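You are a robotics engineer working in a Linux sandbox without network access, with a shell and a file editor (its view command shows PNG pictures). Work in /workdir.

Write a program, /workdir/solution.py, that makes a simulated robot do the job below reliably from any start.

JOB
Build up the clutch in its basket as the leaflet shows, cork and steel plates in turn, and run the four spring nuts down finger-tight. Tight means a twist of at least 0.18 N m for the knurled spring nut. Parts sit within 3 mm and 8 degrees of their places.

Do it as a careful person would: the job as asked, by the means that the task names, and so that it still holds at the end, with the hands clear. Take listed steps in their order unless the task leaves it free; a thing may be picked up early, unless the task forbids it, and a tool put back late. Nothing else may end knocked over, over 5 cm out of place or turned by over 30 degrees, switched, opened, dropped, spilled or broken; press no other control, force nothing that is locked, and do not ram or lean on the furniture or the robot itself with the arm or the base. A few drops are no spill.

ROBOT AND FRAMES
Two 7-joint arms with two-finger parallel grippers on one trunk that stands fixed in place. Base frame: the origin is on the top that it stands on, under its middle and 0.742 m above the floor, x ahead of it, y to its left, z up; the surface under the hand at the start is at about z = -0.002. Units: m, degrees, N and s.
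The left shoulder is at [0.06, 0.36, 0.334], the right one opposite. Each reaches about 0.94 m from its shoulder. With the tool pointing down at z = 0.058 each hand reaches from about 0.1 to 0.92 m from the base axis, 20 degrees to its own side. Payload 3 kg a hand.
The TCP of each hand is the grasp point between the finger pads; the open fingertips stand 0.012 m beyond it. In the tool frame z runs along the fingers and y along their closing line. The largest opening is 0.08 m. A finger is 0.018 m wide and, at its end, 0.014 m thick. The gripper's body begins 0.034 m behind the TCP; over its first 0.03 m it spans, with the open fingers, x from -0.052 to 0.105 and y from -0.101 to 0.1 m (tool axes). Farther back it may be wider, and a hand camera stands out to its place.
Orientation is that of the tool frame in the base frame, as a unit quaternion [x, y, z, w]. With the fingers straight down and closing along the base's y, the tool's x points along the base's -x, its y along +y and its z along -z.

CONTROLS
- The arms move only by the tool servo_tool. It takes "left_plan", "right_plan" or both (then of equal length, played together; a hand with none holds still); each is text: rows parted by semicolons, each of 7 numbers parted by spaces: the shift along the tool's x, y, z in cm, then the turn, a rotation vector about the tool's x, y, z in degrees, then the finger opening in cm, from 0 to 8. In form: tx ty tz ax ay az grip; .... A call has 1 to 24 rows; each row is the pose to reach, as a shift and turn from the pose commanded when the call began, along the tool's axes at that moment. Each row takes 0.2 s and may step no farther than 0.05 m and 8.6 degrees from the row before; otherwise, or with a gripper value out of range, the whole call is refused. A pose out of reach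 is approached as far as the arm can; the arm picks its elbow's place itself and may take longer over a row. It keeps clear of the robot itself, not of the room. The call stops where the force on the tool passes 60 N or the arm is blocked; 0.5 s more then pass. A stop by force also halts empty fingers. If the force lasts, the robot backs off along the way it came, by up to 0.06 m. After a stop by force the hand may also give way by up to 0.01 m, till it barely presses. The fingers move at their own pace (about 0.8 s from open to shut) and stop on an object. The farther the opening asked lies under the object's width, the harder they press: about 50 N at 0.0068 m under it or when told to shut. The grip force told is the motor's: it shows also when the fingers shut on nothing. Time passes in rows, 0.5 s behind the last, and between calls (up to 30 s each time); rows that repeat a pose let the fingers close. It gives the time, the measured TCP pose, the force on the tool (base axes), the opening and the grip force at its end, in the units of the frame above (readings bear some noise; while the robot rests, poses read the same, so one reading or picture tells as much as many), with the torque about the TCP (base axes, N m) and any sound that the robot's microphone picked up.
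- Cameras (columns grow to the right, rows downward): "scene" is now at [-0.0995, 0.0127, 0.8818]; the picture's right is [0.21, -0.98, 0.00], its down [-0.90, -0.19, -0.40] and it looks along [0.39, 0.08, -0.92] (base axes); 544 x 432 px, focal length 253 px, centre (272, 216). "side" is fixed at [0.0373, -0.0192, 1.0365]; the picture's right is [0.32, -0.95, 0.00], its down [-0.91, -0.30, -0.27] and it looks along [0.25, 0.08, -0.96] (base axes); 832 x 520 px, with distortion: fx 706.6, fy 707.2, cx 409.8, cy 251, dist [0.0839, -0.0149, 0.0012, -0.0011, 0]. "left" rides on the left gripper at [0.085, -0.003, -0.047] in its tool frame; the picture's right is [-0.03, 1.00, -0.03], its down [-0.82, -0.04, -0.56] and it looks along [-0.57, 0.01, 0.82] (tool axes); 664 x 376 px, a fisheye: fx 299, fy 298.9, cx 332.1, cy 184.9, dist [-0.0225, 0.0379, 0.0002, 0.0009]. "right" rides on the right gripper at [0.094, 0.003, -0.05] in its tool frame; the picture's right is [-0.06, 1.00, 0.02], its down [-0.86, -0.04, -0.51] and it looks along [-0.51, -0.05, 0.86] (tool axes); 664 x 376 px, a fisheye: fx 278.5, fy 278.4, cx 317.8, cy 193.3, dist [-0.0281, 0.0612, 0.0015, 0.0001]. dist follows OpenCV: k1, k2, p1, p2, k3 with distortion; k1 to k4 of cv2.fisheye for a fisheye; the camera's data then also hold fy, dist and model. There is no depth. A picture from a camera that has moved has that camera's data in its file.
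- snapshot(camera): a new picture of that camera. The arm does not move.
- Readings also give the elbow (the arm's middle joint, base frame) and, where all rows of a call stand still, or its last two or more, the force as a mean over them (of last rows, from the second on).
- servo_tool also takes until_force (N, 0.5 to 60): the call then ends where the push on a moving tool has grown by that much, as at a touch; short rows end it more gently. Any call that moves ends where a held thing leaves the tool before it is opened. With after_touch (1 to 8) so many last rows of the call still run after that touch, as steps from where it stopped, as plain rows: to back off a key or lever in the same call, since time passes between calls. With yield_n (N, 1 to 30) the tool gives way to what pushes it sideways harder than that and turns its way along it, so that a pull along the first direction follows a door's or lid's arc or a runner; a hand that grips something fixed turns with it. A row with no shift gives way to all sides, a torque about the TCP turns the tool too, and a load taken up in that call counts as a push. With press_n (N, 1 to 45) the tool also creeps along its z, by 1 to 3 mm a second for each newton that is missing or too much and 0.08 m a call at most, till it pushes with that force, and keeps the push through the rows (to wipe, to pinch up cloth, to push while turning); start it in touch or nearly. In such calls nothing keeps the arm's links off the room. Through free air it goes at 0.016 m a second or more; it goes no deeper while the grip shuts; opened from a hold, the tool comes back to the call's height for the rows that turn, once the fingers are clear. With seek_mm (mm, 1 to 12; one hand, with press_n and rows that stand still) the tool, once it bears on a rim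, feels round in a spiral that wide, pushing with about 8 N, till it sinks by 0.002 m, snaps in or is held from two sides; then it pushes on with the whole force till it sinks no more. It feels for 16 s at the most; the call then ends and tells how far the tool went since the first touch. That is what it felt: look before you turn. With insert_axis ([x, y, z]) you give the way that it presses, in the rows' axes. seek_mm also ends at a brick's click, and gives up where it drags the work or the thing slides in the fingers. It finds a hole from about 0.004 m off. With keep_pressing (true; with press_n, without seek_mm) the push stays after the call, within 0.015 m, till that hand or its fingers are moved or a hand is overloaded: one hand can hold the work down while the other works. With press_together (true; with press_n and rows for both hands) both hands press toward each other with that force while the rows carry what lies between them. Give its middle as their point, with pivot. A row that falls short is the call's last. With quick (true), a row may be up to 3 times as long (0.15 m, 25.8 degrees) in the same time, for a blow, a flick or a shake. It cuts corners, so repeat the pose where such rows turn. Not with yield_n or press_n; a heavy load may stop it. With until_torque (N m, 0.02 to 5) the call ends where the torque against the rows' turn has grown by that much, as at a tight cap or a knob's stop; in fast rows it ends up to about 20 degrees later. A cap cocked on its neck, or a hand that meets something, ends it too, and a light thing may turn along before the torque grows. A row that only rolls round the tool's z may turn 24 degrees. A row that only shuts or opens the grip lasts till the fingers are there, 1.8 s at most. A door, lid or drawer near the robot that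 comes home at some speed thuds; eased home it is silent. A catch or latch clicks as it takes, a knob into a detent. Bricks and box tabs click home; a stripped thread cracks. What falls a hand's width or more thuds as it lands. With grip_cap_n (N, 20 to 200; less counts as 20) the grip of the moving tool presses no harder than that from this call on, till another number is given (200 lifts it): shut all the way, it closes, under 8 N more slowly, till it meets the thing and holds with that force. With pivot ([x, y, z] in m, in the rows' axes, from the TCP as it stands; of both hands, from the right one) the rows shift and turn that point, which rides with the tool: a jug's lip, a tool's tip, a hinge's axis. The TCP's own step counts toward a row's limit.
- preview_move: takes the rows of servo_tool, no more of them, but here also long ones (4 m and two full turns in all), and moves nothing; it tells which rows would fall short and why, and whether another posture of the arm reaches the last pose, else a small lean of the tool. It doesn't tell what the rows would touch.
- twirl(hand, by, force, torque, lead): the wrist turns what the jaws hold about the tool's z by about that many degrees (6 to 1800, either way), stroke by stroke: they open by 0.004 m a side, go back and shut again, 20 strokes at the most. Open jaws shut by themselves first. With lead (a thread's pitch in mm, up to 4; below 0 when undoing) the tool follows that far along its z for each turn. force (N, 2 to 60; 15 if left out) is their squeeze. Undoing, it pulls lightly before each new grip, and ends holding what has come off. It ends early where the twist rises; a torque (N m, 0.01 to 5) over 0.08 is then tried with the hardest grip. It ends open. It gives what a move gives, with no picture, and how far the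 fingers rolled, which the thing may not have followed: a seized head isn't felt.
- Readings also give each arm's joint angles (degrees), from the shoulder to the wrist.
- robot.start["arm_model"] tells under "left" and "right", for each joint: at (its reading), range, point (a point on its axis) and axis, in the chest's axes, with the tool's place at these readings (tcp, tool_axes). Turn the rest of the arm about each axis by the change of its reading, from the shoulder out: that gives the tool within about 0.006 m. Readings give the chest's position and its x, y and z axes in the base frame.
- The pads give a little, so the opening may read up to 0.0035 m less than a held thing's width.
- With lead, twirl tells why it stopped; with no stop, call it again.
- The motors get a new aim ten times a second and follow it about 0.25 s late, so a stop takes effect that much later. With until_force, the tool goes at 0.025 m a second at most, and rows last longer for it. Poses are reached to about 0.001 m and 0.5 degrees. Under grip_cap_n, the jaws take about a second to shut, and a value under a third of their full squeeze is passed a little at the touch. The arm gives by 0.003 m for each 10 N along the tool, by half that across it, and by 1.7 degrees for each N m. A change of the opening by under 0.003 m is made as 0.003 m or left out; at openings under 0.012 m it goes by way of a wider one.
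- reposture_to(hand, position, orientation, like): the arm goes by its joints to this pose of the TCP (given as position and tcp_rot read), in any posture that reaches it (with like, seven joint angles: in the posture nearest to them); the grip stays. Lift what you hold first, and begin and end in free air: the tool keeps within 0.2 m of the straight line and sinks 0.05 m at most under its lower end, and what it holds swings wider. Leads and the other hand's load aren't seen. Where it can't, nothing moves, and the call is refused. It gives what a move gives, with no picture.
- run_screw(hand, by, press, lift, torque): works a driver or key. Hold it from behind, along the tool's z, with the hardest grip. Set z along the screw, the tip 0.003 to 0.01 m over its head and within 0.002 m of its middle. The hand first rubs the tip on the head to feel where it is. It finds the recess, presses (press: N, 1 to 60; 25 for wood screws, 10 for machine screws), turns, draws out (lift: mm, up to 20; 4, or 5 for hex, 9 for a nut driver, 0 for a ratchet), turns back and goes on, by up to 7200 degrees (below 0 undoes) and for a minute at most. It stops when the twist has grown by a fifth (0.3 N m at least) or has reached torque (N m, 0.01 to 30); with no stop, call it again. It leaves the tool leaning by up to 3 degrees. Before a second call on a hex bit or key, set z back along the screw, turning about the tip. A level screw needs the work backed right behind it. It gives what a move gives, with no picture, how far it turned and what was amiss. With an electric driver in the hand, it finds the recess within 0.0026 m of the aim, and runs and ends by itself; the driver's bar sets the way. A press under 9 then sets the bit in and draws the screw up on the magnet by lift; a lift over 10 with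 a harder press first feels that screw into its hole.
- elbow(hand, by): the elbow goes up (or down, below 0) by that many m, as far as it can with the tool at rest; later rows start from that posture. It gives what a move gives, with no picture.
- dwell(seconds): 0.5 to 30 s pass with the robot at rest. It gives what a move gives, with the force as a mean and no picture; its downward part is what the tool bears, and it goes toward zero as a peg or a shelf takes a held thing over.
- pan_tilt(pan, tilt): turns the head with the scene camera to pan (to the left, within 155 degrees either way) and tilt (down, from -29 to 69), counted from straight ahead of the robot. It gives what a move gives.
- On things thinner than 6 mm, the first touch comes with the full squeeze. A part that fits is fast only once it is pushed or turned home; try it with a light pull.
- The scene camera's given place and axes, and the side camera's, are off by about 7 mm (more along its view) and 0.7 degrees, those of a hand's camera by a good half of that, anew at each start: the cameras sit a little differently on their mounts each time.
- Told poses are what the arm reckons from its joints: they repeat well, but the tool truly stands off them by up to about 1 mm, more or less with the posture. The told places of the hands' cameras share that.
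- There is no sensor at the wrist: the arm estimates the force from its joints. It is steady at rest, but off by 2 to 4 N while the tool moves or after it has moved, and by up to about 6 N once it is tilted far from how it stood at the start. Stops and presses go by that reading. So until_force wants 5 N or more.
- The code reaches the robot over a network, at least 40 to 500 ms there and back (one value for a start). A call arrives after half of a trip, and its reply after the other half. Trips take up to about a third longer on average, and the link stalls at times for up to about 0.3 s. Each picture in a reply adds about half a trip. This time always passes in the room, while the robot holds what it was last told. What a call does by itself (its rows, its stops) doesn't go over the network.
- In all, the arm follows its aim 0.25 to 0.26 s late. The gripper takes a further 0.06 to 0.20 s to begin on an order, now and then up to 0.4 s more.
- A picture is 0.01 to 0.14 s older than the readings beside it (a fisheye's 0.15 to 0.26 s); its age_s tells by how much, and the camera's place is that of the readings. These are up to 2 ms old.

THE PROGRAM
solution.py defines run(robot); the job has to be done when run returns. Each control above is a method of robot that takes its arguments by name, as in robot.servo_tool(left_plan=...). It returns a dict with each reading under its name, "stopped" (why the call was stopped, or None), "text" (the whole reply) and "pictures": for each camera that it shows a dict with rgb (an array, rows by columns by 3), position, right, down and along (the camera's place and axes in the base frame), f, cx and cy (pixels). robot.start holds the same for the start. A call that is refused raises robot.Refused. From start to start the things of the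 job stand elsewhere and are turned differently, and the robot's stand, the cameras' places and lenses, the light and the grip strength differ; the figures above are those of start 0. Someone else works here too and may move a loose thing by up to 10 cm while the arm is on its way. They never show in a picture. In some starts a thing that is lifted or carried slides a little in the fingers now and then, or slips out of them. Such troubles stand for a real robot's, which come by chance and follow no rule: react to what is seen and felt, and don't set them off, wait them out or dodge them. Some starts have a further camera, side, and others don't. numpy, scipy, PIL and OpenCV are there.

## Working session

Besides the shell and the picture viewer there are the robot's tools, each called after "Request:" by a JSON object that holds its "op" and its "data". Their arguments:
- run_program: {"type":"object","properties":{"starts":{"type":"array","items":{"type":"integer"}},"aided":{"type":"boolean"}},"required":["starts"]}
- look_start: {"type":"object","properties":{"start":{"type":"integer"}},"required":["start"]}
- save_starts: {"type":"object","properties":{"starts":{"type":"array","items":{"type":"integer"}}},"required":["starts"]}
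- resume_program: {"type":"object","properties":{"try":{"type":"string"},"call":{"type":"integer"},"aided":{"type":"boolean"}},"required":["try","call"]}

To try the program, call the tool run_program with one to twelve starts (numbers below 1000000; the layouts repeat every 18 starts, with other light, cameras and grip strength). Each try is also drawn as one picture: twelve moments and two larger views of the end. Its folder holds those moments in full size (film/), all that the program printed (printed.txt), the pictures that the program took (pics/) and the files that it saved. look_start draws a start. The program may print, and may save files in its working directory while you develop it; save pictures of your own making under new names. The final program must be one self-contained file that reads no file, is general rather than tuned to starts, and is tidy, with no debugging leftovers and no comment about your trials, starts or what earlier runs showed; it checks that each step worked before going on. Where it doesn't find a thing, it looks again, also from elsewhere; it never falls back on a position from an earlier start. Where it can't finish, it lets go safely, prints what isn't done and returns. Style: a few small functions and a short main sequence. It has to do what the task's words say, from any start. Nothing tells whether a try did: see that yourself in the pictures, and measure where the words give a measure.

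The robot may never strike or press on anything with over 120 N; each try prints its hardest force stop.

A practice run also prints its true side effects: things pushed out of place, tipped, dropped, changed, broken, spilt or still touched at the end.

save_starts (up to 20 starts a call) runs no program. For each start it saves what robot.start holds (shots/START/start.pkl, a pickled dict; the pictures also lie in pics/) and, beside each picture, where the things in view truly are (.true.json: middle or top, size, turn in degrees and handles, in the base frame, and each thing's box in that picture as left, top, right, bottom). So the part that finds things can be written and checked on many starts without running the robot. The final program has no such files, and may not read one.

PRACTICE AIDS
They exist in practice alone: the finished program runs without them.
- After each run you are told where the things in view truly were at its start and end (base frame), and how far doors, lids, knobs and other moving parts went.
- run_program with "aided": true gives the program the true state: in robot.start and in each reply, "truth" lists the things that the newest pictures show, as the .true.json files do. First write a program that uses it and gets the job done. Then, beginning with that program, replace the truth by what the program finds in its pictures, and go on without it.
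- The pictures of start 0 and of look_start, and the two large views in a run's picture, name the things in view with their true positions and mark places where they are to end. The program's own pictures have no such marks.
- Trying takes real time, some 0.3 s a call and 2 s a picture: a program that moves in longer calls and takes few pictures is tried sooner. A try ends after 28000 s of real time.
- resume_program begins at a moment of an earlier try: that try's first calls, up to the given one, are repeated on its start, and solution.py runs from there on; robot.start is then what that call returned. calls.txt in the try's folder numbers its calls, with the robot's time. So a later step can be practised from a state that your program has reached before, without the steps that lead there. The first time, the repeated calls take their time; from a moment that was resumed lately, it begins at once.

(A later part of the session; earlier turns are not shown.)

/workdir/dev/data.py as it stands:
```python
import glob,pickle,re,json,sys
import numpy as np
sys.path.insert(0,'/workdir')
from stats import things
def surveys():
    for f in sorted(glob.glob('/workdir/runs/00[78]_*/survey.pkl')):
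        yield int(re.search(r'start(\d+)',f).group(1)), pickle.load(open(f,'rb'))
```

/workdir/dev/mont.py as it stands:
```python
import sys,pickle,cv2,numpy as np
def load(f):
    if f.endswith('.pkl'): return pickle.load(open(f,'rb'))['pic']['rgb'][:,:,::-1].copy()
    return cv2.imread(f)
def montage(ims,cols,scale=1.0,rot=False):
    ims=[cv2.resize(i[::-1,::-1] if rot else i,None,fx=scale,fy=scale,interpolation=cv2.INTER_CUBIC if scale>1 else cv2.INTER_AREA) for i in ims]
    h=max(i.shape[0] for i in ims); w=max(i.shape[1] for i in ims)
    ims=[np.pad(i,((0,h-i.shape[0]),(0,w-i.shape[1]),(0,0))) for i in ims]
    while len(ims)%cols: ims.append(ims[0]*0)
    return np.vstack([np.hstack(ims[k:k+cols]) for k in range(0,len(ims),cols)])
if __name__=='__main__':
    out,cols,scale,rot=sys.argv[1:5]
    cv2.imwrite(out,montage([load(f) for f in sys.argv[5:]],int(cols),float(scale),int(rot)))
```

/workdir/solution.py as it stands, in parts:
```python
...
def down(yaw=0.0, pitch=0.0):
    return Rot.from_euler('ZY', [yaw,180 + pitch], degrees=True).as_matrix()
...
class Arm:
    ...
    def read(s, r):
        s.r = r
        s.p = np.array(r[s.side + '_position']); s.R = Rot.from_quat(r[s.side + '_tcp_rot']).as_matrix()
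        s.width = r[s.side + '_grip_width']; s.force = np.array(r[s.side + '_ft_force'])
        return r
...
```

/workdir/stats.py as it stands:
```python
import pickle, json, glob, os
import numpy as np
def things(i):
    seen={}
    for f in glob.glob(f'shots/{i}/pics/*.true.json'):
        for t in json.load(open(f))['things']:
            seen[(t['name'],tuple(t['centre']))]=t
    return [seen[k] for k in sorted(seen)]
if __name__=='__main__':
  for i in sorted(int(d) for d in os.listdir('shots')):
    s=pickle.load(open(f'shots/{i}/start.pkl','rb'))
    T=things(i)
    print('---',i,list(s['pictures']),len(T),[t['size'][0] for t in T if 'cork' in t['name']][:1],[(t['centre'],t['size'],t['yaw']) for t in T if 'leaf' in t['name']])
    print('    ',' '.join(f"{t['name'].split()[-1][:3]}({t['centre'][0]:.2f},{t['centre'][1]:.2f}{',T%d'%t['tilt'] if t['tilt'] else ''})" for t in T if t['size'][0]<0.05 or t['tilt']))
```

View /workdir/v/a.png

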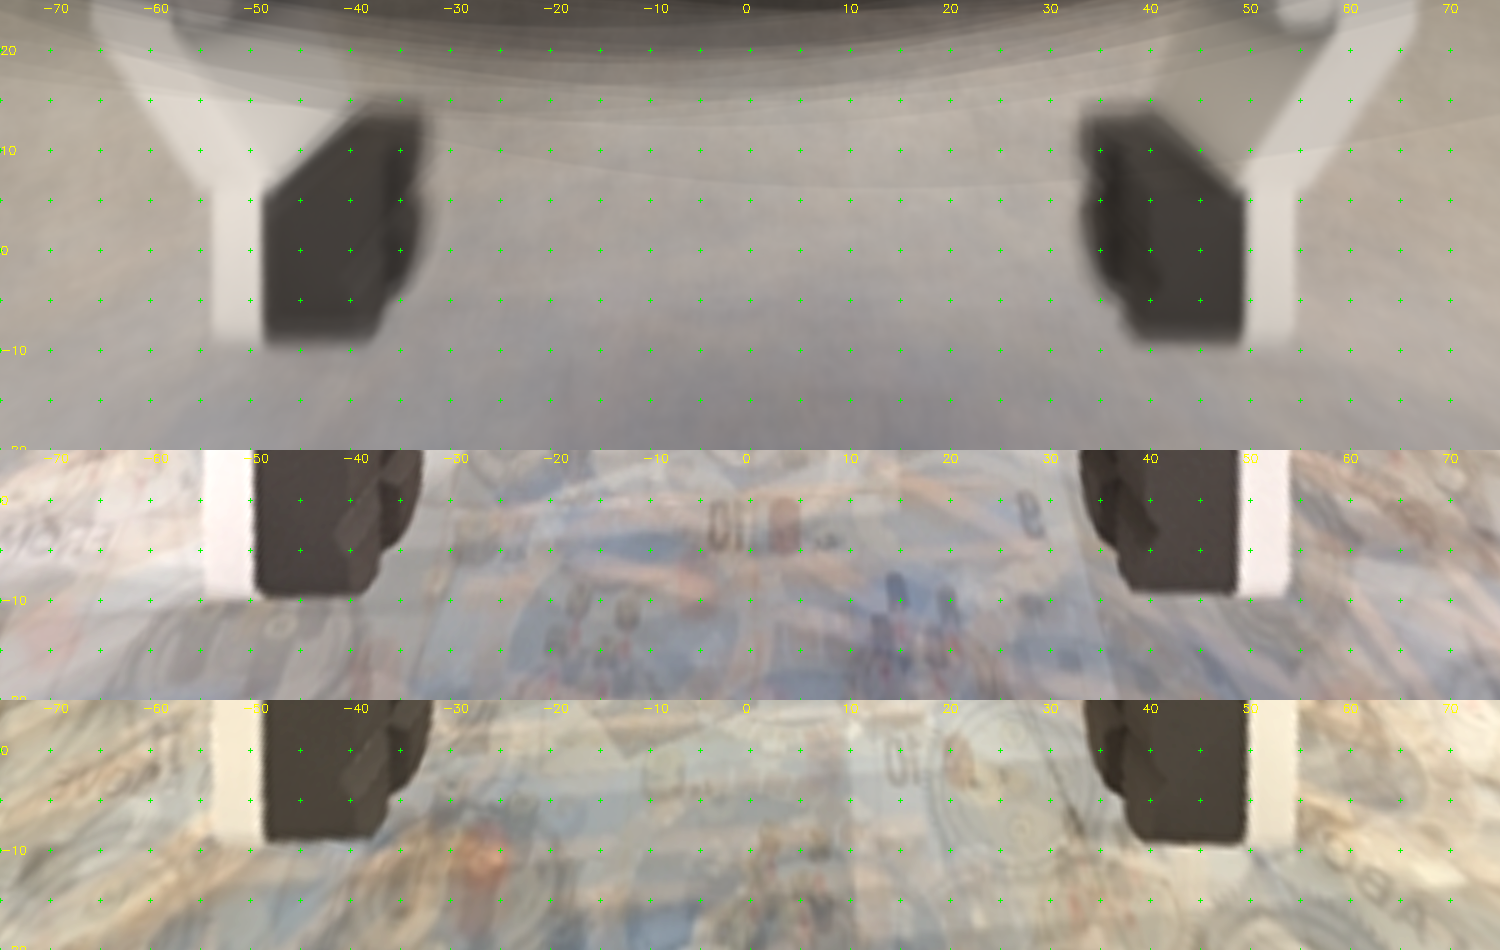

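```bash
cd /workdir; mkdir -p src
cat > src/10_head.py <<'E'
"""Builds up a multi-plate clutch in its basket and runs its spring nuts down.

Lengths are millimetres and angles are degrees; only the robot's interface uses metres.
"""
import itertools
from dataclasses import dataclass, field, replace

import cv2
import numpy as np
from scipy import ndimage
from scipy.optimize import least_squares
from scipy.spatial.transform import Rotation

cv2.setNumThreads(1)

UP = np.array([0.0, 0.0, 1.0])


class Trouble(Exception):
    """A step did not work."""


# ---------------------------------------------------------------- geometry

def unit(v):
    return v / (np.linalg.norm(v, axis=-1, keepdims=True) + 1e-12)


def toward(angle):
    """Level unit vector(s) at that azimuth."""
    a = np.radians(angle)
    return np.stack([np.cos(a), np.sin(a), np.zeros_like(a)], -1)


def azimuth(v):
    return np.degrees(np.arctan2(v[1], v[0]))


def wrap(angle, period=360):
    return (angle + period / 2) % period - period / 2


def apart(a, b):
    """Level distance."""
    return np.linalg.norm(np.asarray(a)[..., :2] - np.asarray(b)[..., :2], axis=-1)


def at_height(p, z):
    return np.array([p[0], p[1], z], float)


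def turn(x=0.0, y=0.0, z=0.0):
    return Rotation.from_rotvec([x, y, z], degrees=True).as_matrix()


def turn_of(matrix):
    return Rotation.from_matrix(matrix).as_rotvec(degrees=True)


def downward(heading, pitch=0.0):
    """Tool axes with the fingers down and the camera facing heading; pitch raises the camera."""
    return turn(z=heading) @ turn(y=180 + pitch)


@dataclass(frozen=True)
class Pose:
    p: np.ndarray
    R: np.ndarray = field(default_factory=lambda: np.eye(3))
    scale: float = 1.0

    def __call__(self, points):
        return self.p + self.scale * np.asarray(points, float) @ self.R.T

    def __matmul__(self, other):
        return Pose(self(other.p), self.R @ other.R, self.scale * other.scale)

    def inverse(self):
        return Pose(-self.p @ self.R / self.scale, self.R.T, 1 / self.scale)

    def shifted(self, by):
        return replace(self, p=self.p + by)

    def spun(self, angle):
        return replace(self, R=self.R @ turn(z=angle))

    @property
    def heading(self):
        return azimuth(self.R[:, 1]) - 90

    @property
    def tilt(self):
        return np.degrees(np.arccos(np.clip(self.R[2, 2], -1, 1)))


E
cat > src/20_camera.py <<'E'
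# ---------------------------------------------------------------- hand cameras

LUMA_CHROMA = np.array([[0.33, 0.34, 0.33], [0.8, -0.8, 0.0], [0.4, 0.4, -0.8]], np.float32)
FINGER_PIECES = [[(0, 10), (15, 10), (15, -6), (0, -14)],
                 [(15, -6), (7, -6), (16, -24), (28, -22)],
                 [(28, -22), (12, -22), (0, -45), (28, -45)]]


class View:
    """A picture of a hand's fisheye camera and the pose it was taken from."""

    def __init__(self, picture, tool, opening):
        self.rgb, self.tool, self.opening = picture["rgb"], tool, opening
        axes = np.array([picture["right"], picture["down"], picture["along"]]).T
        self.told = Pose(np.array(picture["position"]) * 1000, turn(*turn_of(axes)))
        self.eye = self.told
        self.focal = np.array([picture["f"], picture.get("fy", picture["f"])])
        self.centre = np.array([picture["cx"], picture["cy"]])
        self.lens = [*picture["dist"][::-1], 1.0]
        self.free = np.ones(self.rgb.shape[:2], np.uint8)

    def correct(self, mount, gains):
        """Applies the camera's true mount and white balance, and masks the fingers."""
        self.eye = self.told @ mount
        self.rgb = np.clip(self.rgb * gains + 0.5, 0, 255 * gains.min()).astype(np.uint8)
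        rows, columns = np.indices(self.free.shape)
        self.free[np.hypot(columns - self.centre[0], rows - self.centre[1]) > 305] = 0
        for side, piece in itertools.product((-1, 1), FINGER_PIECES):
            self.hide(self.tool([(x, side * (self.opening / 2 + y), z) for y, z in piece for x in (-10, 10)]))
        return self

    def hide(self, points):
        cv2.fillConvexPoly(self.free, cv2.convexHull(self.project(points).round().astype(np.int32)), 0)

    def project(self, points):
        q = (points - self.eye.p) @ self.eye.R
        across = np.hypot(q[..., 0], q[..., 1]) + 1e-9
        angle = np.arctan2(across, q[..., 2])
        return q[..., :2] * (angle * np.polyval(self.lens, angle ** 2) / across)[..., None] * self.focal + self.centre

    def rays(self, pixels):
        """Directions in the camera's own axes."""
        m = (pixels - self.centre) / self.focal
        table = np.linspace(0, 1.6, 800)
        angle = np.interp(np.linalg.norm(m, axis=-1), table * np.polyval(self.lens, table ** 2), table)[..., None]
        return np.concatenate([unit(m) * np.sin(angle), np.cos(angle)], -1)

    def colours(self, pixels):
        return cv2.remap(self.rgb, pixels.astype(np.float32), None, cv2.INTER_CUBIC,
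                         borderMode=cv2.BORDER_REPLICATE).astype(np.float32)

    def sees(self, pixels):
        flat = pixels.astype(np.float32).reshape(-1, pixels.shape[-2], 2)
        return cv2.remap(self.free, flat, None, cv2.INTER_NEAREST).reshape(pixels.shape[:-1]) > 0

    def edges(self, points, tangents, reach):
        """For each model point the best edge across it: its pixel, normal and a weight from 0 to 1."""
        pixels = self.project(points)
        along = unit(self.project(points + 0.1 * tangents) - pixels)
        normal = along[:, ::-1] * [1, -1]
        steps = np.arange(-reach - 1, reach + 1.1, 0.5)
        line = pixels[:, None] + steps[:, None] * normal[:, None]
        profile = np.mean([self.colours(line + k * along[:, None]) for k in (-1, 0, 1)], 0) @ LUMA_CHROMA.T
        slope = np.linalg.norm(profile[:, 2:] - profile[:, :-2], axis=-1)
        slope = ndimage.gaussian_filter1d(slope, 0.6, axis=1)
        before, middle, after = slope[:, :-2], slope[:, 1:-1], slope[:, 2:]
        peaks = middle * (middle >= before) * (middle > after)
        best = np.arange(len(points)), np.argmax(np.sqrt(peaks) * np.exp(-(steps[2:-2] / reach) ** 2), 1)
        bend = np.minimum(before[best] + after[best] - 2 * middle[best], -1e-3)
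        offset = steps[2:-2][best[1]] + np.clip(0.25 * (before[best] - after[best]) / bend, -0.5, 0.5)
        found = pixels + offset[:, None] * normal
        weight = np.clip((peaks[best] - 3) / 9, 0, 1) * self.sees(pixels) * self.sees(found)
        return found, normal, weight


def matched_rays(views):
    """Rays to the same feature in two views, as arrays: first view, its ray, second view, its ray."""
    sift = cv2.SIFT_create(1200, contrastThreshold=0.02, enable_precise_upscale=True)
    features = []
    for view in views:
        keys, codes = sift.detectAndCompute(cv2.cvtColor(view.rgb, cv2.COLOR_RGB2GRAY), None)
        features.append((np.array([k.pt for k in keys]), np.sqrt(codes / codes.sum(1, keepdims=True))))
    rows = []
    for (i, (pa, ca)), (j, (pb, cb)) in itertools.combinations(enumerate(features), 2):
        rows += [(i, *pa[m.queryIdx], j, *pb[m.trainIdx])
                 for m, second in cv2.BFMatcher().knnMatch(ca, cb, k=2) if m.distance < 0.8 * second.distance]
    rows = np.array(rows)
    rows = rows[apart(rows[:, 1:3], rows[:, 4:]) > 3]
    return rows[:, 0].astype(int), views[0].rays(rows[:, 1:3]), rows[:, 3].astype(int), views[0].rays(rows[:, 4:])


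def cross_rays(eyes, matches):
    """How many pixels each pair of rays misses by, where they meet, and the sine of their angle."""
    places, axes = np.array([e.p for e in eyes]), np.array([e.R for e in eyes])
    i, a, j, b = matches
    a, b, base = np.einsum("nij,nj->ni", axes[i], a), np.einsum("nij,nj->ni", axes[j], b), places[j] - places[i]
    na, nb, both = np.cross(base, a), np.cross(base, b), np.cross(a, b)
    miss = 290 * (na * b).sum(1) / np.sqrt((na ** 2 + nb ** 2).sum(1) + 1e-9)
    sine = np.linalg.norm(both, axis=1) + 1e-9
    return miss, places[i] + a * ((nb * both).sum(1) / sine ** 2)[:, None], sine


def pad_edges():
    """Edges of the fully opened finger pads, in the tool's axes."""
    return join(*[line for s in (-1, 1) for line in (segment((9, 49.2 * s, -3), (9, 49.2 * s, 7), 6),
                                                      segment((9, 42 * s, 9.3), (9, 47 * s, 9.3), 6))])


def calibrate(views):
    """The camera's true mount and white balance from overlapping views, and a point cloud of the bench."""
    def mount(x):
        return Pose(x[:3], turn(*x[3:]))

    def ray_misses(x):
        return cross_rays([v.told @ mount(x) for v in views], matches)[0]

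    def on_tool(x):
        riding.eye = seat @ mount(x)
        return riding

    matches, x = matched_rays(views), np.zeros(6)
    for tolerance in (3, 1, 0.4):
        x = least_squares(ray_misses, x, loss="cauchy", f_scale=tolerance).x

    seats = [v.tool.inverse() @ v.told for v in views]
    seat = Pose(np.mean([s.p for s in seats], 0), Rotation.from_matrix([s.R for s in seats]).mean().as_matrix())
    riding = copy.copy(views[0])
    riding.rgb = (sum(v.rgb.astype(np.uint16) for v in views) // len(views)).astype(np.uint8)
    points, tangents = pad_edges()
    found, normal, weight = on_tool(x).edges(points, tangents, 5)

    def all_misses(x):
        rays = ray_misses(x) / 0.4
        pads = weight * ((on_tool(x).project(points) - found) * normal).sum(1)
        return np.r_[np.sign(rays) * np.sqrt(np.log1p(rays ** 2) * 60 / len(rays)), 3 * pads]

    x = least_squares(all_misses, x).x
    miss, cloud, sine = cross_rays([v.told @ mount(x) for v in views], matches)
    pixels = np.concatenate([v.rgb[::8, 60:-60:8].reshape(-1, 3) for v in views]).astype(float)
    pixels = pixels[(pixels.min(1) > 60) & (pixels.max(1) < 240) & (pixels.max(1) < 1.6 * pixels.min(1))]
    grey = np.median(pixels / pixels.mean(1, keepdims=True), 0)
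    return mount(x), grey.min() / grey, cloud[(abs(miss) < 0.7) & (sine > 0.25)]


E
sed -i 's/^import itertools/import copy\nimport itertools/' src/10_head.py
cat > src/30_models.py <<'E'
# ---------------------------------------------------------------- shapes of the parts
# An outline gives points on a part's visible edges and their tangents, for an eye in the part's
# own frame: z along its axis, zero at its underside. All of it grows with the kit's scale.

RING_OUT, RING_IN = 49.7, 38.0
TAB_OUT, TOOTH_IN = 55.5, 34.7
CORK_TOP, STEEL_TOP = 3.0, 2.0
PLATE_FACE, PLATE_RIM, BOSS_TOP, BOSS_RADIUS = 4.8, 5.5, 16.6, 13.2
WALL_IN, WALL_OUT, WALL_TOP = 51.8, 55.5, 44.0
HUB_FLOOR, HUB_TOP = 27.0, 40.0
POST_CIRCLE, POST_TOP, STUD_TOP = 27.7, 63.0, 76.0
SPRING_RADIUS, SPRING_TOP = 7.75, 20.0
NUT_RADIUS, NUT_TOP = 8.4, 11.0
HEAD_RADIUS, STEM_RADIUS, STEM_TOP, BUTTON_TOP = 9.3, 3.85, 10.5, 20.0


def join(*outlines):
    return tuple(np.concatenate(column) for column in zip(*outlines))


def segment(a, b, count):
    return np.linspace(a, b, count), np.tile(unit(np.subtract(b, a)), (count, 1))


def arc(radius, z, angles, centre=(0, 0, 0)):
    angles = np.ravel(angles).astype(float)
    return radius * toward(angles) + z * UP + centre, toward(angles + 90)


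def circle(radius, z, count, centre=(0, 0, 0)):
    return arc(radius, z, (np.arange(count) + 0.5) * 360 / count, centre)


def repeated(count, *outlines):
    points, tangents = join(*outlines)
    return join(*[(points @ R.T, tangents @ R.T) for R in (turn(z=k * 360 / count) for k in range(count))])


def rim(radius, low, high, angles, eye, inner=False):
    """Where a round wall meets what lies behind it: its foot where the wall shows, else its top."""
    points, tangents = arc(radius, high, angles)
    points[(toward(np.ravel(angles)) @ eye > radius) != inner, 2] = low
    return points, tangents


def flanks(radius, low, high, count, eye, centre=(0, 0, 0)):
    sight = eye - centre
    half = np.degrees(np.arccos(min(radius / np.hypot(*sight[:2]), 1)))
    feet = radius * toward(azimuth(sight) + np.array([-half, half])) + centre
    return join(*[segment(foot + low * UP, foot + high * UP, count) for foot in feet])


def spokes(period, offsets):
    return np.add.outer(np.arange(0, 360, period), offsets)


CORK_MARKS = repeated(8, segment((TAB_OUT, -3.5, 2.3), (TAB_OUT, 3.5, 2.3), 3),
                      *[segment((51.7, y, 2.3), (53.8, y, 2.3), 2) for y in (-5.6, 5.6)])
STEEL_MARKS = repeated(12, segment((TOOTH_IN, -1.6, STEEL_TOP), (TOOTH_IN, 1.6, STEEL_TOP), 2),
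                       arc(RING_IN, STEEL_TOP, [12, 18]),
                       *[segment((36.3, y, 1.5), (37, y, 1.5), 1) for y in (-3.6, 3.6)])
PLATE_MARKS = repeated(4, circle(5.15, PLATE_FACE, 12, (POST_CIRCLE, 0, 0)))
BASKET_MARKS = repeated(8, arc(WALL_IN, WALL_TOP, np.arange(12.5, 35, 5)), arc(WALL_OUT, WALL_TOP, np.arange(12.5, 35, 5)),
                        *[segment((52.3, y, WALL_TOP), (53.7, y, WALL_TOP), 2) for y in (-8.2, 8.2)])


def cork_outline(eye):
    return join(CORK_MARKS, arc(RING_OUT, CORK_TOP, spokes(45, [10, 19, 26, 35])),
                rim(RING_IN, 0.7, 2.3, spokes(15, [7.5]), eye, inner=True))


def steel_outline(eye):
    return join(STEEL_MARKS, circle(RING_OUT, STEEL_TOP, 48))


def plate_outline(eye):
    return join(PLATE_MARKS, rim(RING_OUT, 0.5, PLATE_RIM - 0.5, spokes(10, [5]), eye), circle(4.5, BOSS_TOP, 12))


def basket_outline(eye):
    posts = [flanks(4.5, HUB_TOP + 3, POST_TOP - 3, 5, eye, POST_CIRCLE * toward(a)) for a in range(0, 360, 90)]
    return join(BASKET_MARKS, repeated(6, segment((-3, 9.3, HUB_TOP), (3, 9.3, HUB_TOP), 3)), *posts)


E
cat > src/40_fit.py <<'E'
# ---------------------------------------------------------------- measuring

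def nudged(pose, step):
    return Pose(pose.p + step[:3], turn(*step[3:6]) @ pose.R, pose.scale * (1 + step[6]))


def fit(views, outline, pose, shift=(5, 5, 5), lean=0.0, spin=10.0, grow=0.0, reaches=(5, 3, 2, 2)):
    """Moves a pose until the outline lies on the views' edges, about as far as the bounds allow.

    Gives the pose and the share of the outline that was found.
    """
    bounds = np.array([*shift, lean, lean, spin, grow]) + 1e-6
    probes = np.diag([0.1] * 6 + [0.001])
    moved, support = np.zeros(7), 0.0
    for reach in reaches:
        rows, seen = [], 0
        for view in views:
            points, tangents = outline(pose.inverse()(view.eye.p))
            pixels = view.project(pose(points))
            found, normal, weight = view.edges(pose(points), tangents @ pose.R.T, reach)
            slopes = [((view.project(nudged(pose, d)(points)) - pixels) * normal).sum(1) / d.sum() for d in probes]
            rows.append(np.column_stack([*slopes, ((found - pixels) * normal).sum(1), weight]))
            seen += max(view.sees(pixels).sum(), 0.3 * len(points))
        rows = np.concatenate(rows)
        slopes, miss, weight = rows[:, :7], rows[:, 7], rows[:, 8]
        step = np.zeros(7)
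        for tolerance in np.geomspace(reach, 0.5, 6):
            trust = weight / (1 + ((miss - slopes @ step) / tolerance) ** 2)
            step = np.linalg.solve(slopes.T * trust @ slopes + np.diag(bounds ** -2),
                                   slopes.T @ (trust * miss) - moved / bounds ** 2)
        pose, moved = nudged(pose, step), moved + step
        support = (weight * np.exp(-(miss - slopes @ step) ** 2)).sum() / seen
    return pose, support


class Chart:
    """A level grid on which views are laid out as seen from above."""

    def __init__(self, low, high, pitch):
        self.low, self.pitch = np.array(low[:2], float), pitch
        self.xy = np.stack(np.meshgrid(*[np.arange(a, b, pitch, dtype=float) for a, b in zip(low[:2], high[:2])],
                                       indexing="ij"), -1)

    def picture(self, view, z):
        """The view's colours on the grid at that height, and where they are of use."""
        pixels = view.project(np.dstack([self.xy, np.full(self.xy.shape[:2], z)]))
        return view.colours(pixels), view.sees(pixels) & (apart(self.xy, view.eye.p) < 1.7 * (view.eye.p[2] - z))

    def cells(self, points):
        index = np.round((np.asarray(points)[..., :2] - self.low) / self.pitch).astype(int)
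        return tuple(np.moveaxis(np.clip(index, 0, np.array(self.xy.shape[:2]) - 1), -1, 0))

    def grain(self, views, z):
        """Edge directions that the views agree on at that height, as doubled angles."""
        total, count = 0, 0.5
        for view in views:
            colours, good = self.picture(view, z)
            tones = cv2.GaussianBlur(colours @ LUMA_CHROMA.T, (0, 0), 0.7)
            slope = ((np.gradient(tones, axis=0) + 1j * np.gradient(tones, axis=1)) ** 2).sum(-1)
            total, count = total + good * slope / (abs(slope) + 60), count + good
        return total / count

    def peaks(self, score, spacing, least):
        tops = (score == ndimage.maximum_filter(score, int(2 * spacing / self.pitch))) & (score > least)
        return sorted(zip(score[tops], self.xy[tops]), key=lambda top: -top[0])

    def circles(self, grain, radii):
        """How well circles of these radii about each cell follow the grain."""
        span = np.arange(-int(64 / self.pitch), int(64 / self.pitch) + 1) * self.pitch
        around = np.add.outer(span, 1j * span)
        band = sum(np.exp(-((abs(around) - r) / self.pitch) ** 2) for r in radii)
        kernel = band * np.exp(2j * np.angle(around)) / band.sum()
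        return sum(cv2.filter2D(part(grain).astype(np.float32), -1, part(kernel)) for part in (np.real, np.imag))

    def best_turn(self, grain, marks, centre, period, scales):
        """The pose about centre at which the marks follow the grain best, and how well."""
        points, tangents = (v[:, 0] + 1j * v[:, 1] for v in marks)
        shifts = np.add.outer([-1, 0, 1], [-1j, 0, 1j]).ravel() * self.pitch
        angle, scale, shift = (a.reshape(-1, 1) for a in np.meshgrid(np.arange(0, period, 1.5), scales, shifts))
        spin = np.exp(1j * np.radians(angle))
        placed = complex(*centre[:2]) + shift + scale * spin * points
        score = -(grain[self.cells(np.dstack([placed.real, placed.imag]))] / (spin * tangents) ** 2).real.mean(1)
        k = np.argmax(score)
        return Pose(centre + [shift[k, 0].real, shift[k, 0].imag, 0], turn(z=angle[k, 0]), scale[k, 0]), score[k]


def facing(views, point, most=5):
    """The nearest views that show the point."""
    showing = [v for v in views if v.sees(v.project(point[None]))[0]]
    return sorted(showing or views, key=lambda v: np.linalg.norm(v.eye.p - point))[:most]


E
cat > dev/build.sh <<'E'
#!/bin/sh
cd /workdir; cat src/*.py > dev/sol.py; cat dev/sol.py $@ > solution.py
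E
chmod +x dev/build.sh; dev/build.sh
cat >> dev/data.py <<'E'
import cv2
from mont import montage
np.set_printoptions(precision=2,suppress=True,linewidth=170)
def mkviews(D):
    import sol
    return [sol.View(d['pic'],sol.Pose(d['p']*1000,d['R']),d['w']*1000) for d in D]
def calibrated(only=None):
    import sol
    C=pickle.load(open('/workdir/dev/cal.pkl','rb'))
    for n,S in surveys():
        if only and n not in only: continue
        yield n,{s:[v.correct(sol.Pose(*C[n,s][0]),C[n,s][1]) for v in mkviews(D)] for s,D in S.items()},np.concatenate([C[n,s][2] for s in S])
def overlay(view,outline,pose,size=400,pad=1.25,label=None):
    P,T=outline(pose.inverse()(view.eye.p)); uv=view.project(pose(P))
    c=(uv.max(0)+uv.min(0))/2; h=np.ptp(uv,axis=0).max()*pad/2+3; k=size/2/h
    M=np.array([[-k,0,size/2+k*c[0]],[0,-k,size/2+k*c[1]]])
    im=cv2.warpAffine(view.rgb,M,(size,size),flags=cv2.INTER_CUBIC)[:,:,::-1].copy()
    for p,ok in zip(uv@M[:,:2].T+M[:,2],view.sees(uv)): cv2.circle(im,tuple(int(x) for x in np.round(p*8)),9,(0,255,0) if ok else (255,0,255),-1,cv2.LINE_AA,3)
    if label: cv2.putText(im,label,(3,13),0,.42,(0,0,0),3); cv2.putText(im,label,(3,13),0,.42,(0,255,255),1)
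    return im
E
cat > dev/t_cal.py <<'E'
from data import *
import sol,time
old=pickle.load(open('/tmp/cal.pkl','rb')); C={}; D=[]
for n,S in surveys():
    for s in S:
        V=mkviews(S[s]); t=time.time(); m,g,cloud=sol.calibrate(V); C[n,s]=((m.p,m.R),g,cloud)
        x=old[n,s][0]; seat=V[0].tool.inverse()@V[0].told
        a=seat@m; b=seat@sol.Pose(x[:3]*1000,sol.turn(*np.degrees(x[3:])))
        d=a@b.inverse(); D.append(np.r_[d.p,sol.turn_of(d.R)])
D=np.array(D); print(D.mean(0),D.std(0),abs(D).max(0),time.time()-t,g,len(cloud))
pickle.dump(C,open('/workdir/dev/cal.pkl','wb'))
E
cd dev; time python t_cal.py
```

```text
[-0.04 -0.34  0.19 -0.04  0.   -0.07] [0.52 0.36 0.9  0.05 0.06 0.18] [2.61 1.17 3.02 0.17 0.27 0.87] 1.6080231666564941 [0.91 0.92 1.  ] 505
real	0m47.783s
user	0m55.085s
sys	0m1.645s
```

```bash
cd /workdir && ls . src dev runs && cat dev/build.sh && cat src/10_head.py src/20_camera.py
```

```text
.:
dev
pics
runs
shots
solution.py
src
start0
stats.py
v

dev:
V0.pkl
base0.py
build.sh
cal.pkl
cam0.py
collect.py
data.py
mont.py
sol.py
t_cal.py

runs:
003_start0
004_start0
005_start0
006_start0
007_start0
007_start1
007_start2
007_start4
008_start19
008_start21
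008_start23
008_start24
008_start26
008_start28
008_start29
008_start30
008_start32
008_start33
008_start35
008_start37

src:
10_head.py
20_camera.py
30_models.py
40_fit.py
#!/bin/sh
cd /workdir; cat src/*.py > dev/sol.py; cat dev/sol.py $@ > solution.py
"""Builds up a multi-plate clutch in its basket and runs its spring nuts down.

Lengths are millimetres and angles are degrees; only the robot's interface uses metres.
"""
import copy
import itertools
from dataclasses import dataclass, field, replace

import cv2
import numpy as np
from scipy import ndimage
from scipy.optimize import least_squares
from scipy.spatial.transform import Rotation

cv2.setNumThreads(1)

UP = np.array([0.0, 0.0, 1.0])


class Trouble(Exception):
    """A step did not work."""


# ---------------------------------------------------------------- geometry

def unit(v):
    return v / (np.linalg.norm(v, axis=-1, keepdims=True) + 1e-12)


def toward(angle):
    """Level unit vector(s) at that azimuth."""
    a = np.radians(angle)
    return np.stack([np.cos(a), np.sin(a), np.zeros_like(a)], -1)


def azimuth(v):
    return np.degrees(np.arctan2(v[1], v[0]))


def wrap(angle, period=360):
    return (angle + period / 2) % period - period / 2


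def apart(a, b):
    """Level distance."""
    return np.linalg.norm(np.asarray(a)[..., :2] - np.asarray(b)[..., :2], axis=-1)


def at_height(p, z):
    return np.array([p[0], p[1], z], float)


def turn(x=0.0, y=0.0, z=0.0):
    return Rotation.from_rotvec([x, y, z], degrees=True).as_matrix()


def turn_of(matrix):
    return Rotation.from_matrix(matrix).as_rotvec(degrees=True)


def downward(heading, pitch=0.0):
    """Tool axes with the fingers down and the camera facing heading; pitch raises the camera."""
    return turn(z=heading) @ turn(y=180 + pitch)


@dataclass(frozen=True)
class Pose:
    p: np.ndarray
    R: np.ndarray = field(default_factory=lambda: np.eye(3))
    scale: float = 1.0

    def __call__(self, points):
        return self.p + self.scale * np.asarray(points, float) @ self.R.T

    def __matmul__(self, other):
        return Pose(self(other.p), self.R @ other.R, self.scale * other.scale)

    def inverse(self):
        return Pose(-self.p @ self.R / self.scale, self.R.T, 1 / self.scale)

    def shifted(self, by):
        return replace(self, p=self.p + by)

    def spun(self, angle):
        return replace(self, R=self.R @ turn(z=angle))

    @property
    def heading(self):
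        return azimuth(self.R[:, 1]) - 90

    @property
    def tilt(self):
        return np.degrees(np.arccos(np.clip(self.R[2, 2], -1, 1)))


# ---------------------------------------------------------------- hand cameras

LUMA_CHROMA = np.array([[0.33, 0.34, 0.33], [0.8, -0.8, 0.0], [0.4, 0.4, -0.8]], np.float32)
FINGER_PIECES = [[(0, 10), (15, 10), (15, -6), (0, -14)],
                 [(15, -6), (7, -6), (16, -24), (28, -22)],
                 [(28, -22), (12, -22), (0, -45), (28, -45)]]


class View:
    """A picture of a hand's fisheye camera and the pose it was taken from."""

    def __init__(self, picture, tool, opening):
        self.rgb, self.tool, self.opening = picture["rgb"], tool, opening
        axes = np.array([picture["right"], picture["down"], picture["along"]]).T
        self.told = Pose(np.array(picture["position"]) * 1000, turn(*turn_of(axes)))
        self.eye = self.told
        self.focal = np.array([picture["f"], picture.get("fy", picture["f"])])
        self.centre = np.array([picture["cx"], picture["cy"]])
        self.lens = [*picture["dist"][::-1], 1.0]
        self.free = np.ones(self.rgb.shape[:2], np.uint8)

    def correct(self, mount, gains):
        """Applies the camera's true mount and white balance, and masks the fingers."""
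        self.eye = self.told @ mount
        self.rgb = np.clip(self.rgb * gains + 0.5, 0, 255 * gains.min()).astype(np.uint8)
        rows, columns = np.indices(self.free.shape)
        self.free[np.hypot(columns - self.centre[0], rows - self.centre[1]) > 305] = 0
        for side, piece in itertools.product((-1, 1), FINGER_PIECES):
            self.hide(self.tool([(x, side * (self.opening / 2 + y), z) for y, z in piece for x in (-10, 10)]))
        return self

    def hide(self, points):
        cv2.fillConvexPoly(self.free, cv2.convexHull(self.project(points).round().astype(np.int32)), 0)

    def project(self, points):
        q = (points - self.eye.p) @ self.eye.R
        across = np.hypot(q[..., 0], q[..., 1]) + 1e-9
        angle = np.arctan2(across, q[..., 2])
        return q[..., :2] * (angle * np.polyval(self.lens, angle ** 2) / across)[..., None] * self.focal + self.centre

    def rays(self, pixels):
        """Directions in the camera's own axes."""
        m = (pixels - self.centre) / self.focal
        table = np.linspace(0, 1.6, 800)
        angle = np.interp(np.linalg.norm(m, axis=-1), table * np.polyval(self.lens, table ** 2), table)[..., None]
        return np.concatenate([unit(m) * np.sin(angle), np.cos(angle)], -1)

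    def colours(self, pixels):
        return cv2.remap(self.rgb, pixels.astype(np.float32), None, cv2.INTER_CUBIC,
                         borderMode=cv2.BORDER_REPLICATE).astype(np.float32)

    def sees(self, pixels):
        flat = pixels.astype(np.float32).reshape(-1, pixels.shape[-2], 2)
        return cv2.remap(self.free, flat, None, cv2.INTER_NEAREST).reshape(pixels.shape[:-1]) > 0

    def edges(self, points, tangents, reach):
        """For each model point the best edge across it: its pixel, normal and a weight from 0 to 1."""
        pixels = self.project(points)
        along = unit(self.project(points + 0.1 * tangents) - pixels)
        normal = along[:, ::-1] * [1, -1]
        steps = np.arange(-reach - 1, reach + 1.1, 0.5)
        line = pixels[:, None] + steps[:, None] * normal[:, None]
        profile = np.mean([self.colours(line + k * along[:, None]) for k in (-1, 0, 1)], 0) @ LUMA_CHROMA.T
        slope = np.linalg.norm(profile[:, 2:] - profile[:, :-2], axis=-1)
        slope = ndimage.gaussian_filter1d(slope, 0.6, axis=1)
        before, middle, after = slope[:, :-2], slope[:, 1:-1], slope[:, 2:]
        peaks = middle * (middle >= before) * (middle > after)
        best = np.arange(len(points)), np.argmax(np.sqrt(peaks) * np.exp(-(steps[2:-2] / reach) ** 2), 1)
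        bend = np.minimum(before[best] + after[best] - 2 * middle[best], -1e-3)
        offset = steps[2:-2][best[1]] + np.clip(0.25 * (before[best] - after[best]) / bend, -0.5, 0.5)
        found = pixels + offset[:, None] * normal
        weight = np.clip((peaks[best] - 3) / 9, 0, 1) * self.sees(pixels) * self.sees(found)
        return found, normal, weight


def matched_rays(views):
    """Rays to the same feature in two views, as arrays: first view, its ray, second view, its ray."""
    sift = cv2.SIFT_create(1200, contrastThreshold=0.02, enable_precise_upscale=True)
    features = []
    for view in views:
        keys, codes = sift.detectAndCompute(cv2.cvtColor(view.rgb, cv2.COLOR_RGB2GRAY), None)
        features.append((np.array([k.pt for k in keys]), np.sqrt(codes / codes.sum(1, keepdims=True))))
    rows = []
    for (i, (pa, ca)), (j, (pb, cb)) in itertools.combinations(enumerate(features), 2):
        rows += [(i, *pa[m.queryIdx], j, *pb[m.trainIdx])
                 for m, second in cv2.BFMatcher().knnMatch(ca, cb, k=2) if m.distance < 0.8 * second.distance]
    rows = np.array(rows)
    rows = rows[apart(rows[:, 1:3], rows[:, 4:]) > 3]
    return rows[:, 0].astype(int), views[0].rays(rows[:, 1:3]), rows[:, 3].astype(int), views[0].rays(rows[:, 4:])


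def cross_rays(eyes, matches):
    """How many pixels each pair of rays misses by, where they meet, and the sine of their angle."""
    places, axes = np.array([e.p for e in eyes]), np.array([e.R for e in eyes])
    i, a, j, b = matches
    a, b, base = np.einsum("nij,nj->ni", axes[i], a), np.einsum("nij,nj->ni", axes[j], b), places[j] - places[i]
    na, nb, both = np.cross(base, a), np.cross(base, b), np.cross(a, b)
    miss = 290 * (na * b).sum(1) / np.sqrt((na ** 2 + nb ** 2).sum(1) + 1e-9)
    sine = np.linalg.norm(both, axis=1) + 1e-9
    return miss, places[i] + a * ((nb * both).sum(1) / sine ** 2)[:, None], sine


def pad_edges():
    """Edges of the fully opened finger pads, in the tool's axes."""
    return join(*[line for s in (-1, 1) for line in (segment((9, 49.2 * s, -3), (9, 49.2 * s, 7), 6),
                                                      segment((9, 42 * s, 9.3), (9, 47 * s, 9.3), 6))])


def calibrate(views):
    """The camera's true mount and white balance from overlapping views, and a point cloud of the bench."""
    def mount(x):
        return Pose(x[:3], turn(*x[3:]))

    def ray_misses(x):
        return cross_rays([v.told @ mount(x) for v in views], matches)[0]

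    def on_tool(x):
        riding.eye = seat @ mount(x)
        return riding

    matches, x = matched_rays(views), np.zeros(6)
    for tolerance in (3, 1, 0.4):
        x = least_squares(ray_misses, x, loss="cauchy", f_scale=tolerance).x

    seats = [v.tool.inverse() @ v.told for v in views]
    seat = Pose(np.mean([s.p for s in seats], 0), Rotation.from_matrix([s.R for s in seats]).mean().as_matrix())
    riding = copy.copy(views[0])
    riding.rgb = (sum(v.rgb.astype(np.uint16) for v in views) // len(views)).astype(np.uint8)
    points, tangents = pad_edges()
    found, normal, weight = on_tool(x).edges(points, tangents, 5)

    def all_misses(x):
        rays = ray_misses(x) / 0.4
        pads = weight * ((on_tool(x).project(points) - found) * normal).sum(1)
        return np.r_[np.sign(rays) * np.sqrt(np.log1p(rays ** 2) * 60 / len(rays)), 3 * pads]

    x = least_squares(all_misses, x).x
    miss, cloud, sine = cross_rays([v.told @ mount(x) for v in views], matches)
    pixels = np.concatenate([v.rgb[::8, 60:-60:8].reshape(-1, 3) for v in views]).astype(float)
    pixels = pixels[(pixels.min(1) > 60) & (pixels.max(1) < 240) & (pixels.max(1) < 1.6 * pixels.min(1))]
    grey = np.median(pixels / pixels.mean(1, keepdims=True), 0)
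    return mount(x), grey.min() / grey, cloud[(abs(miss) < 0.7) & (sine > 0.25)]
```

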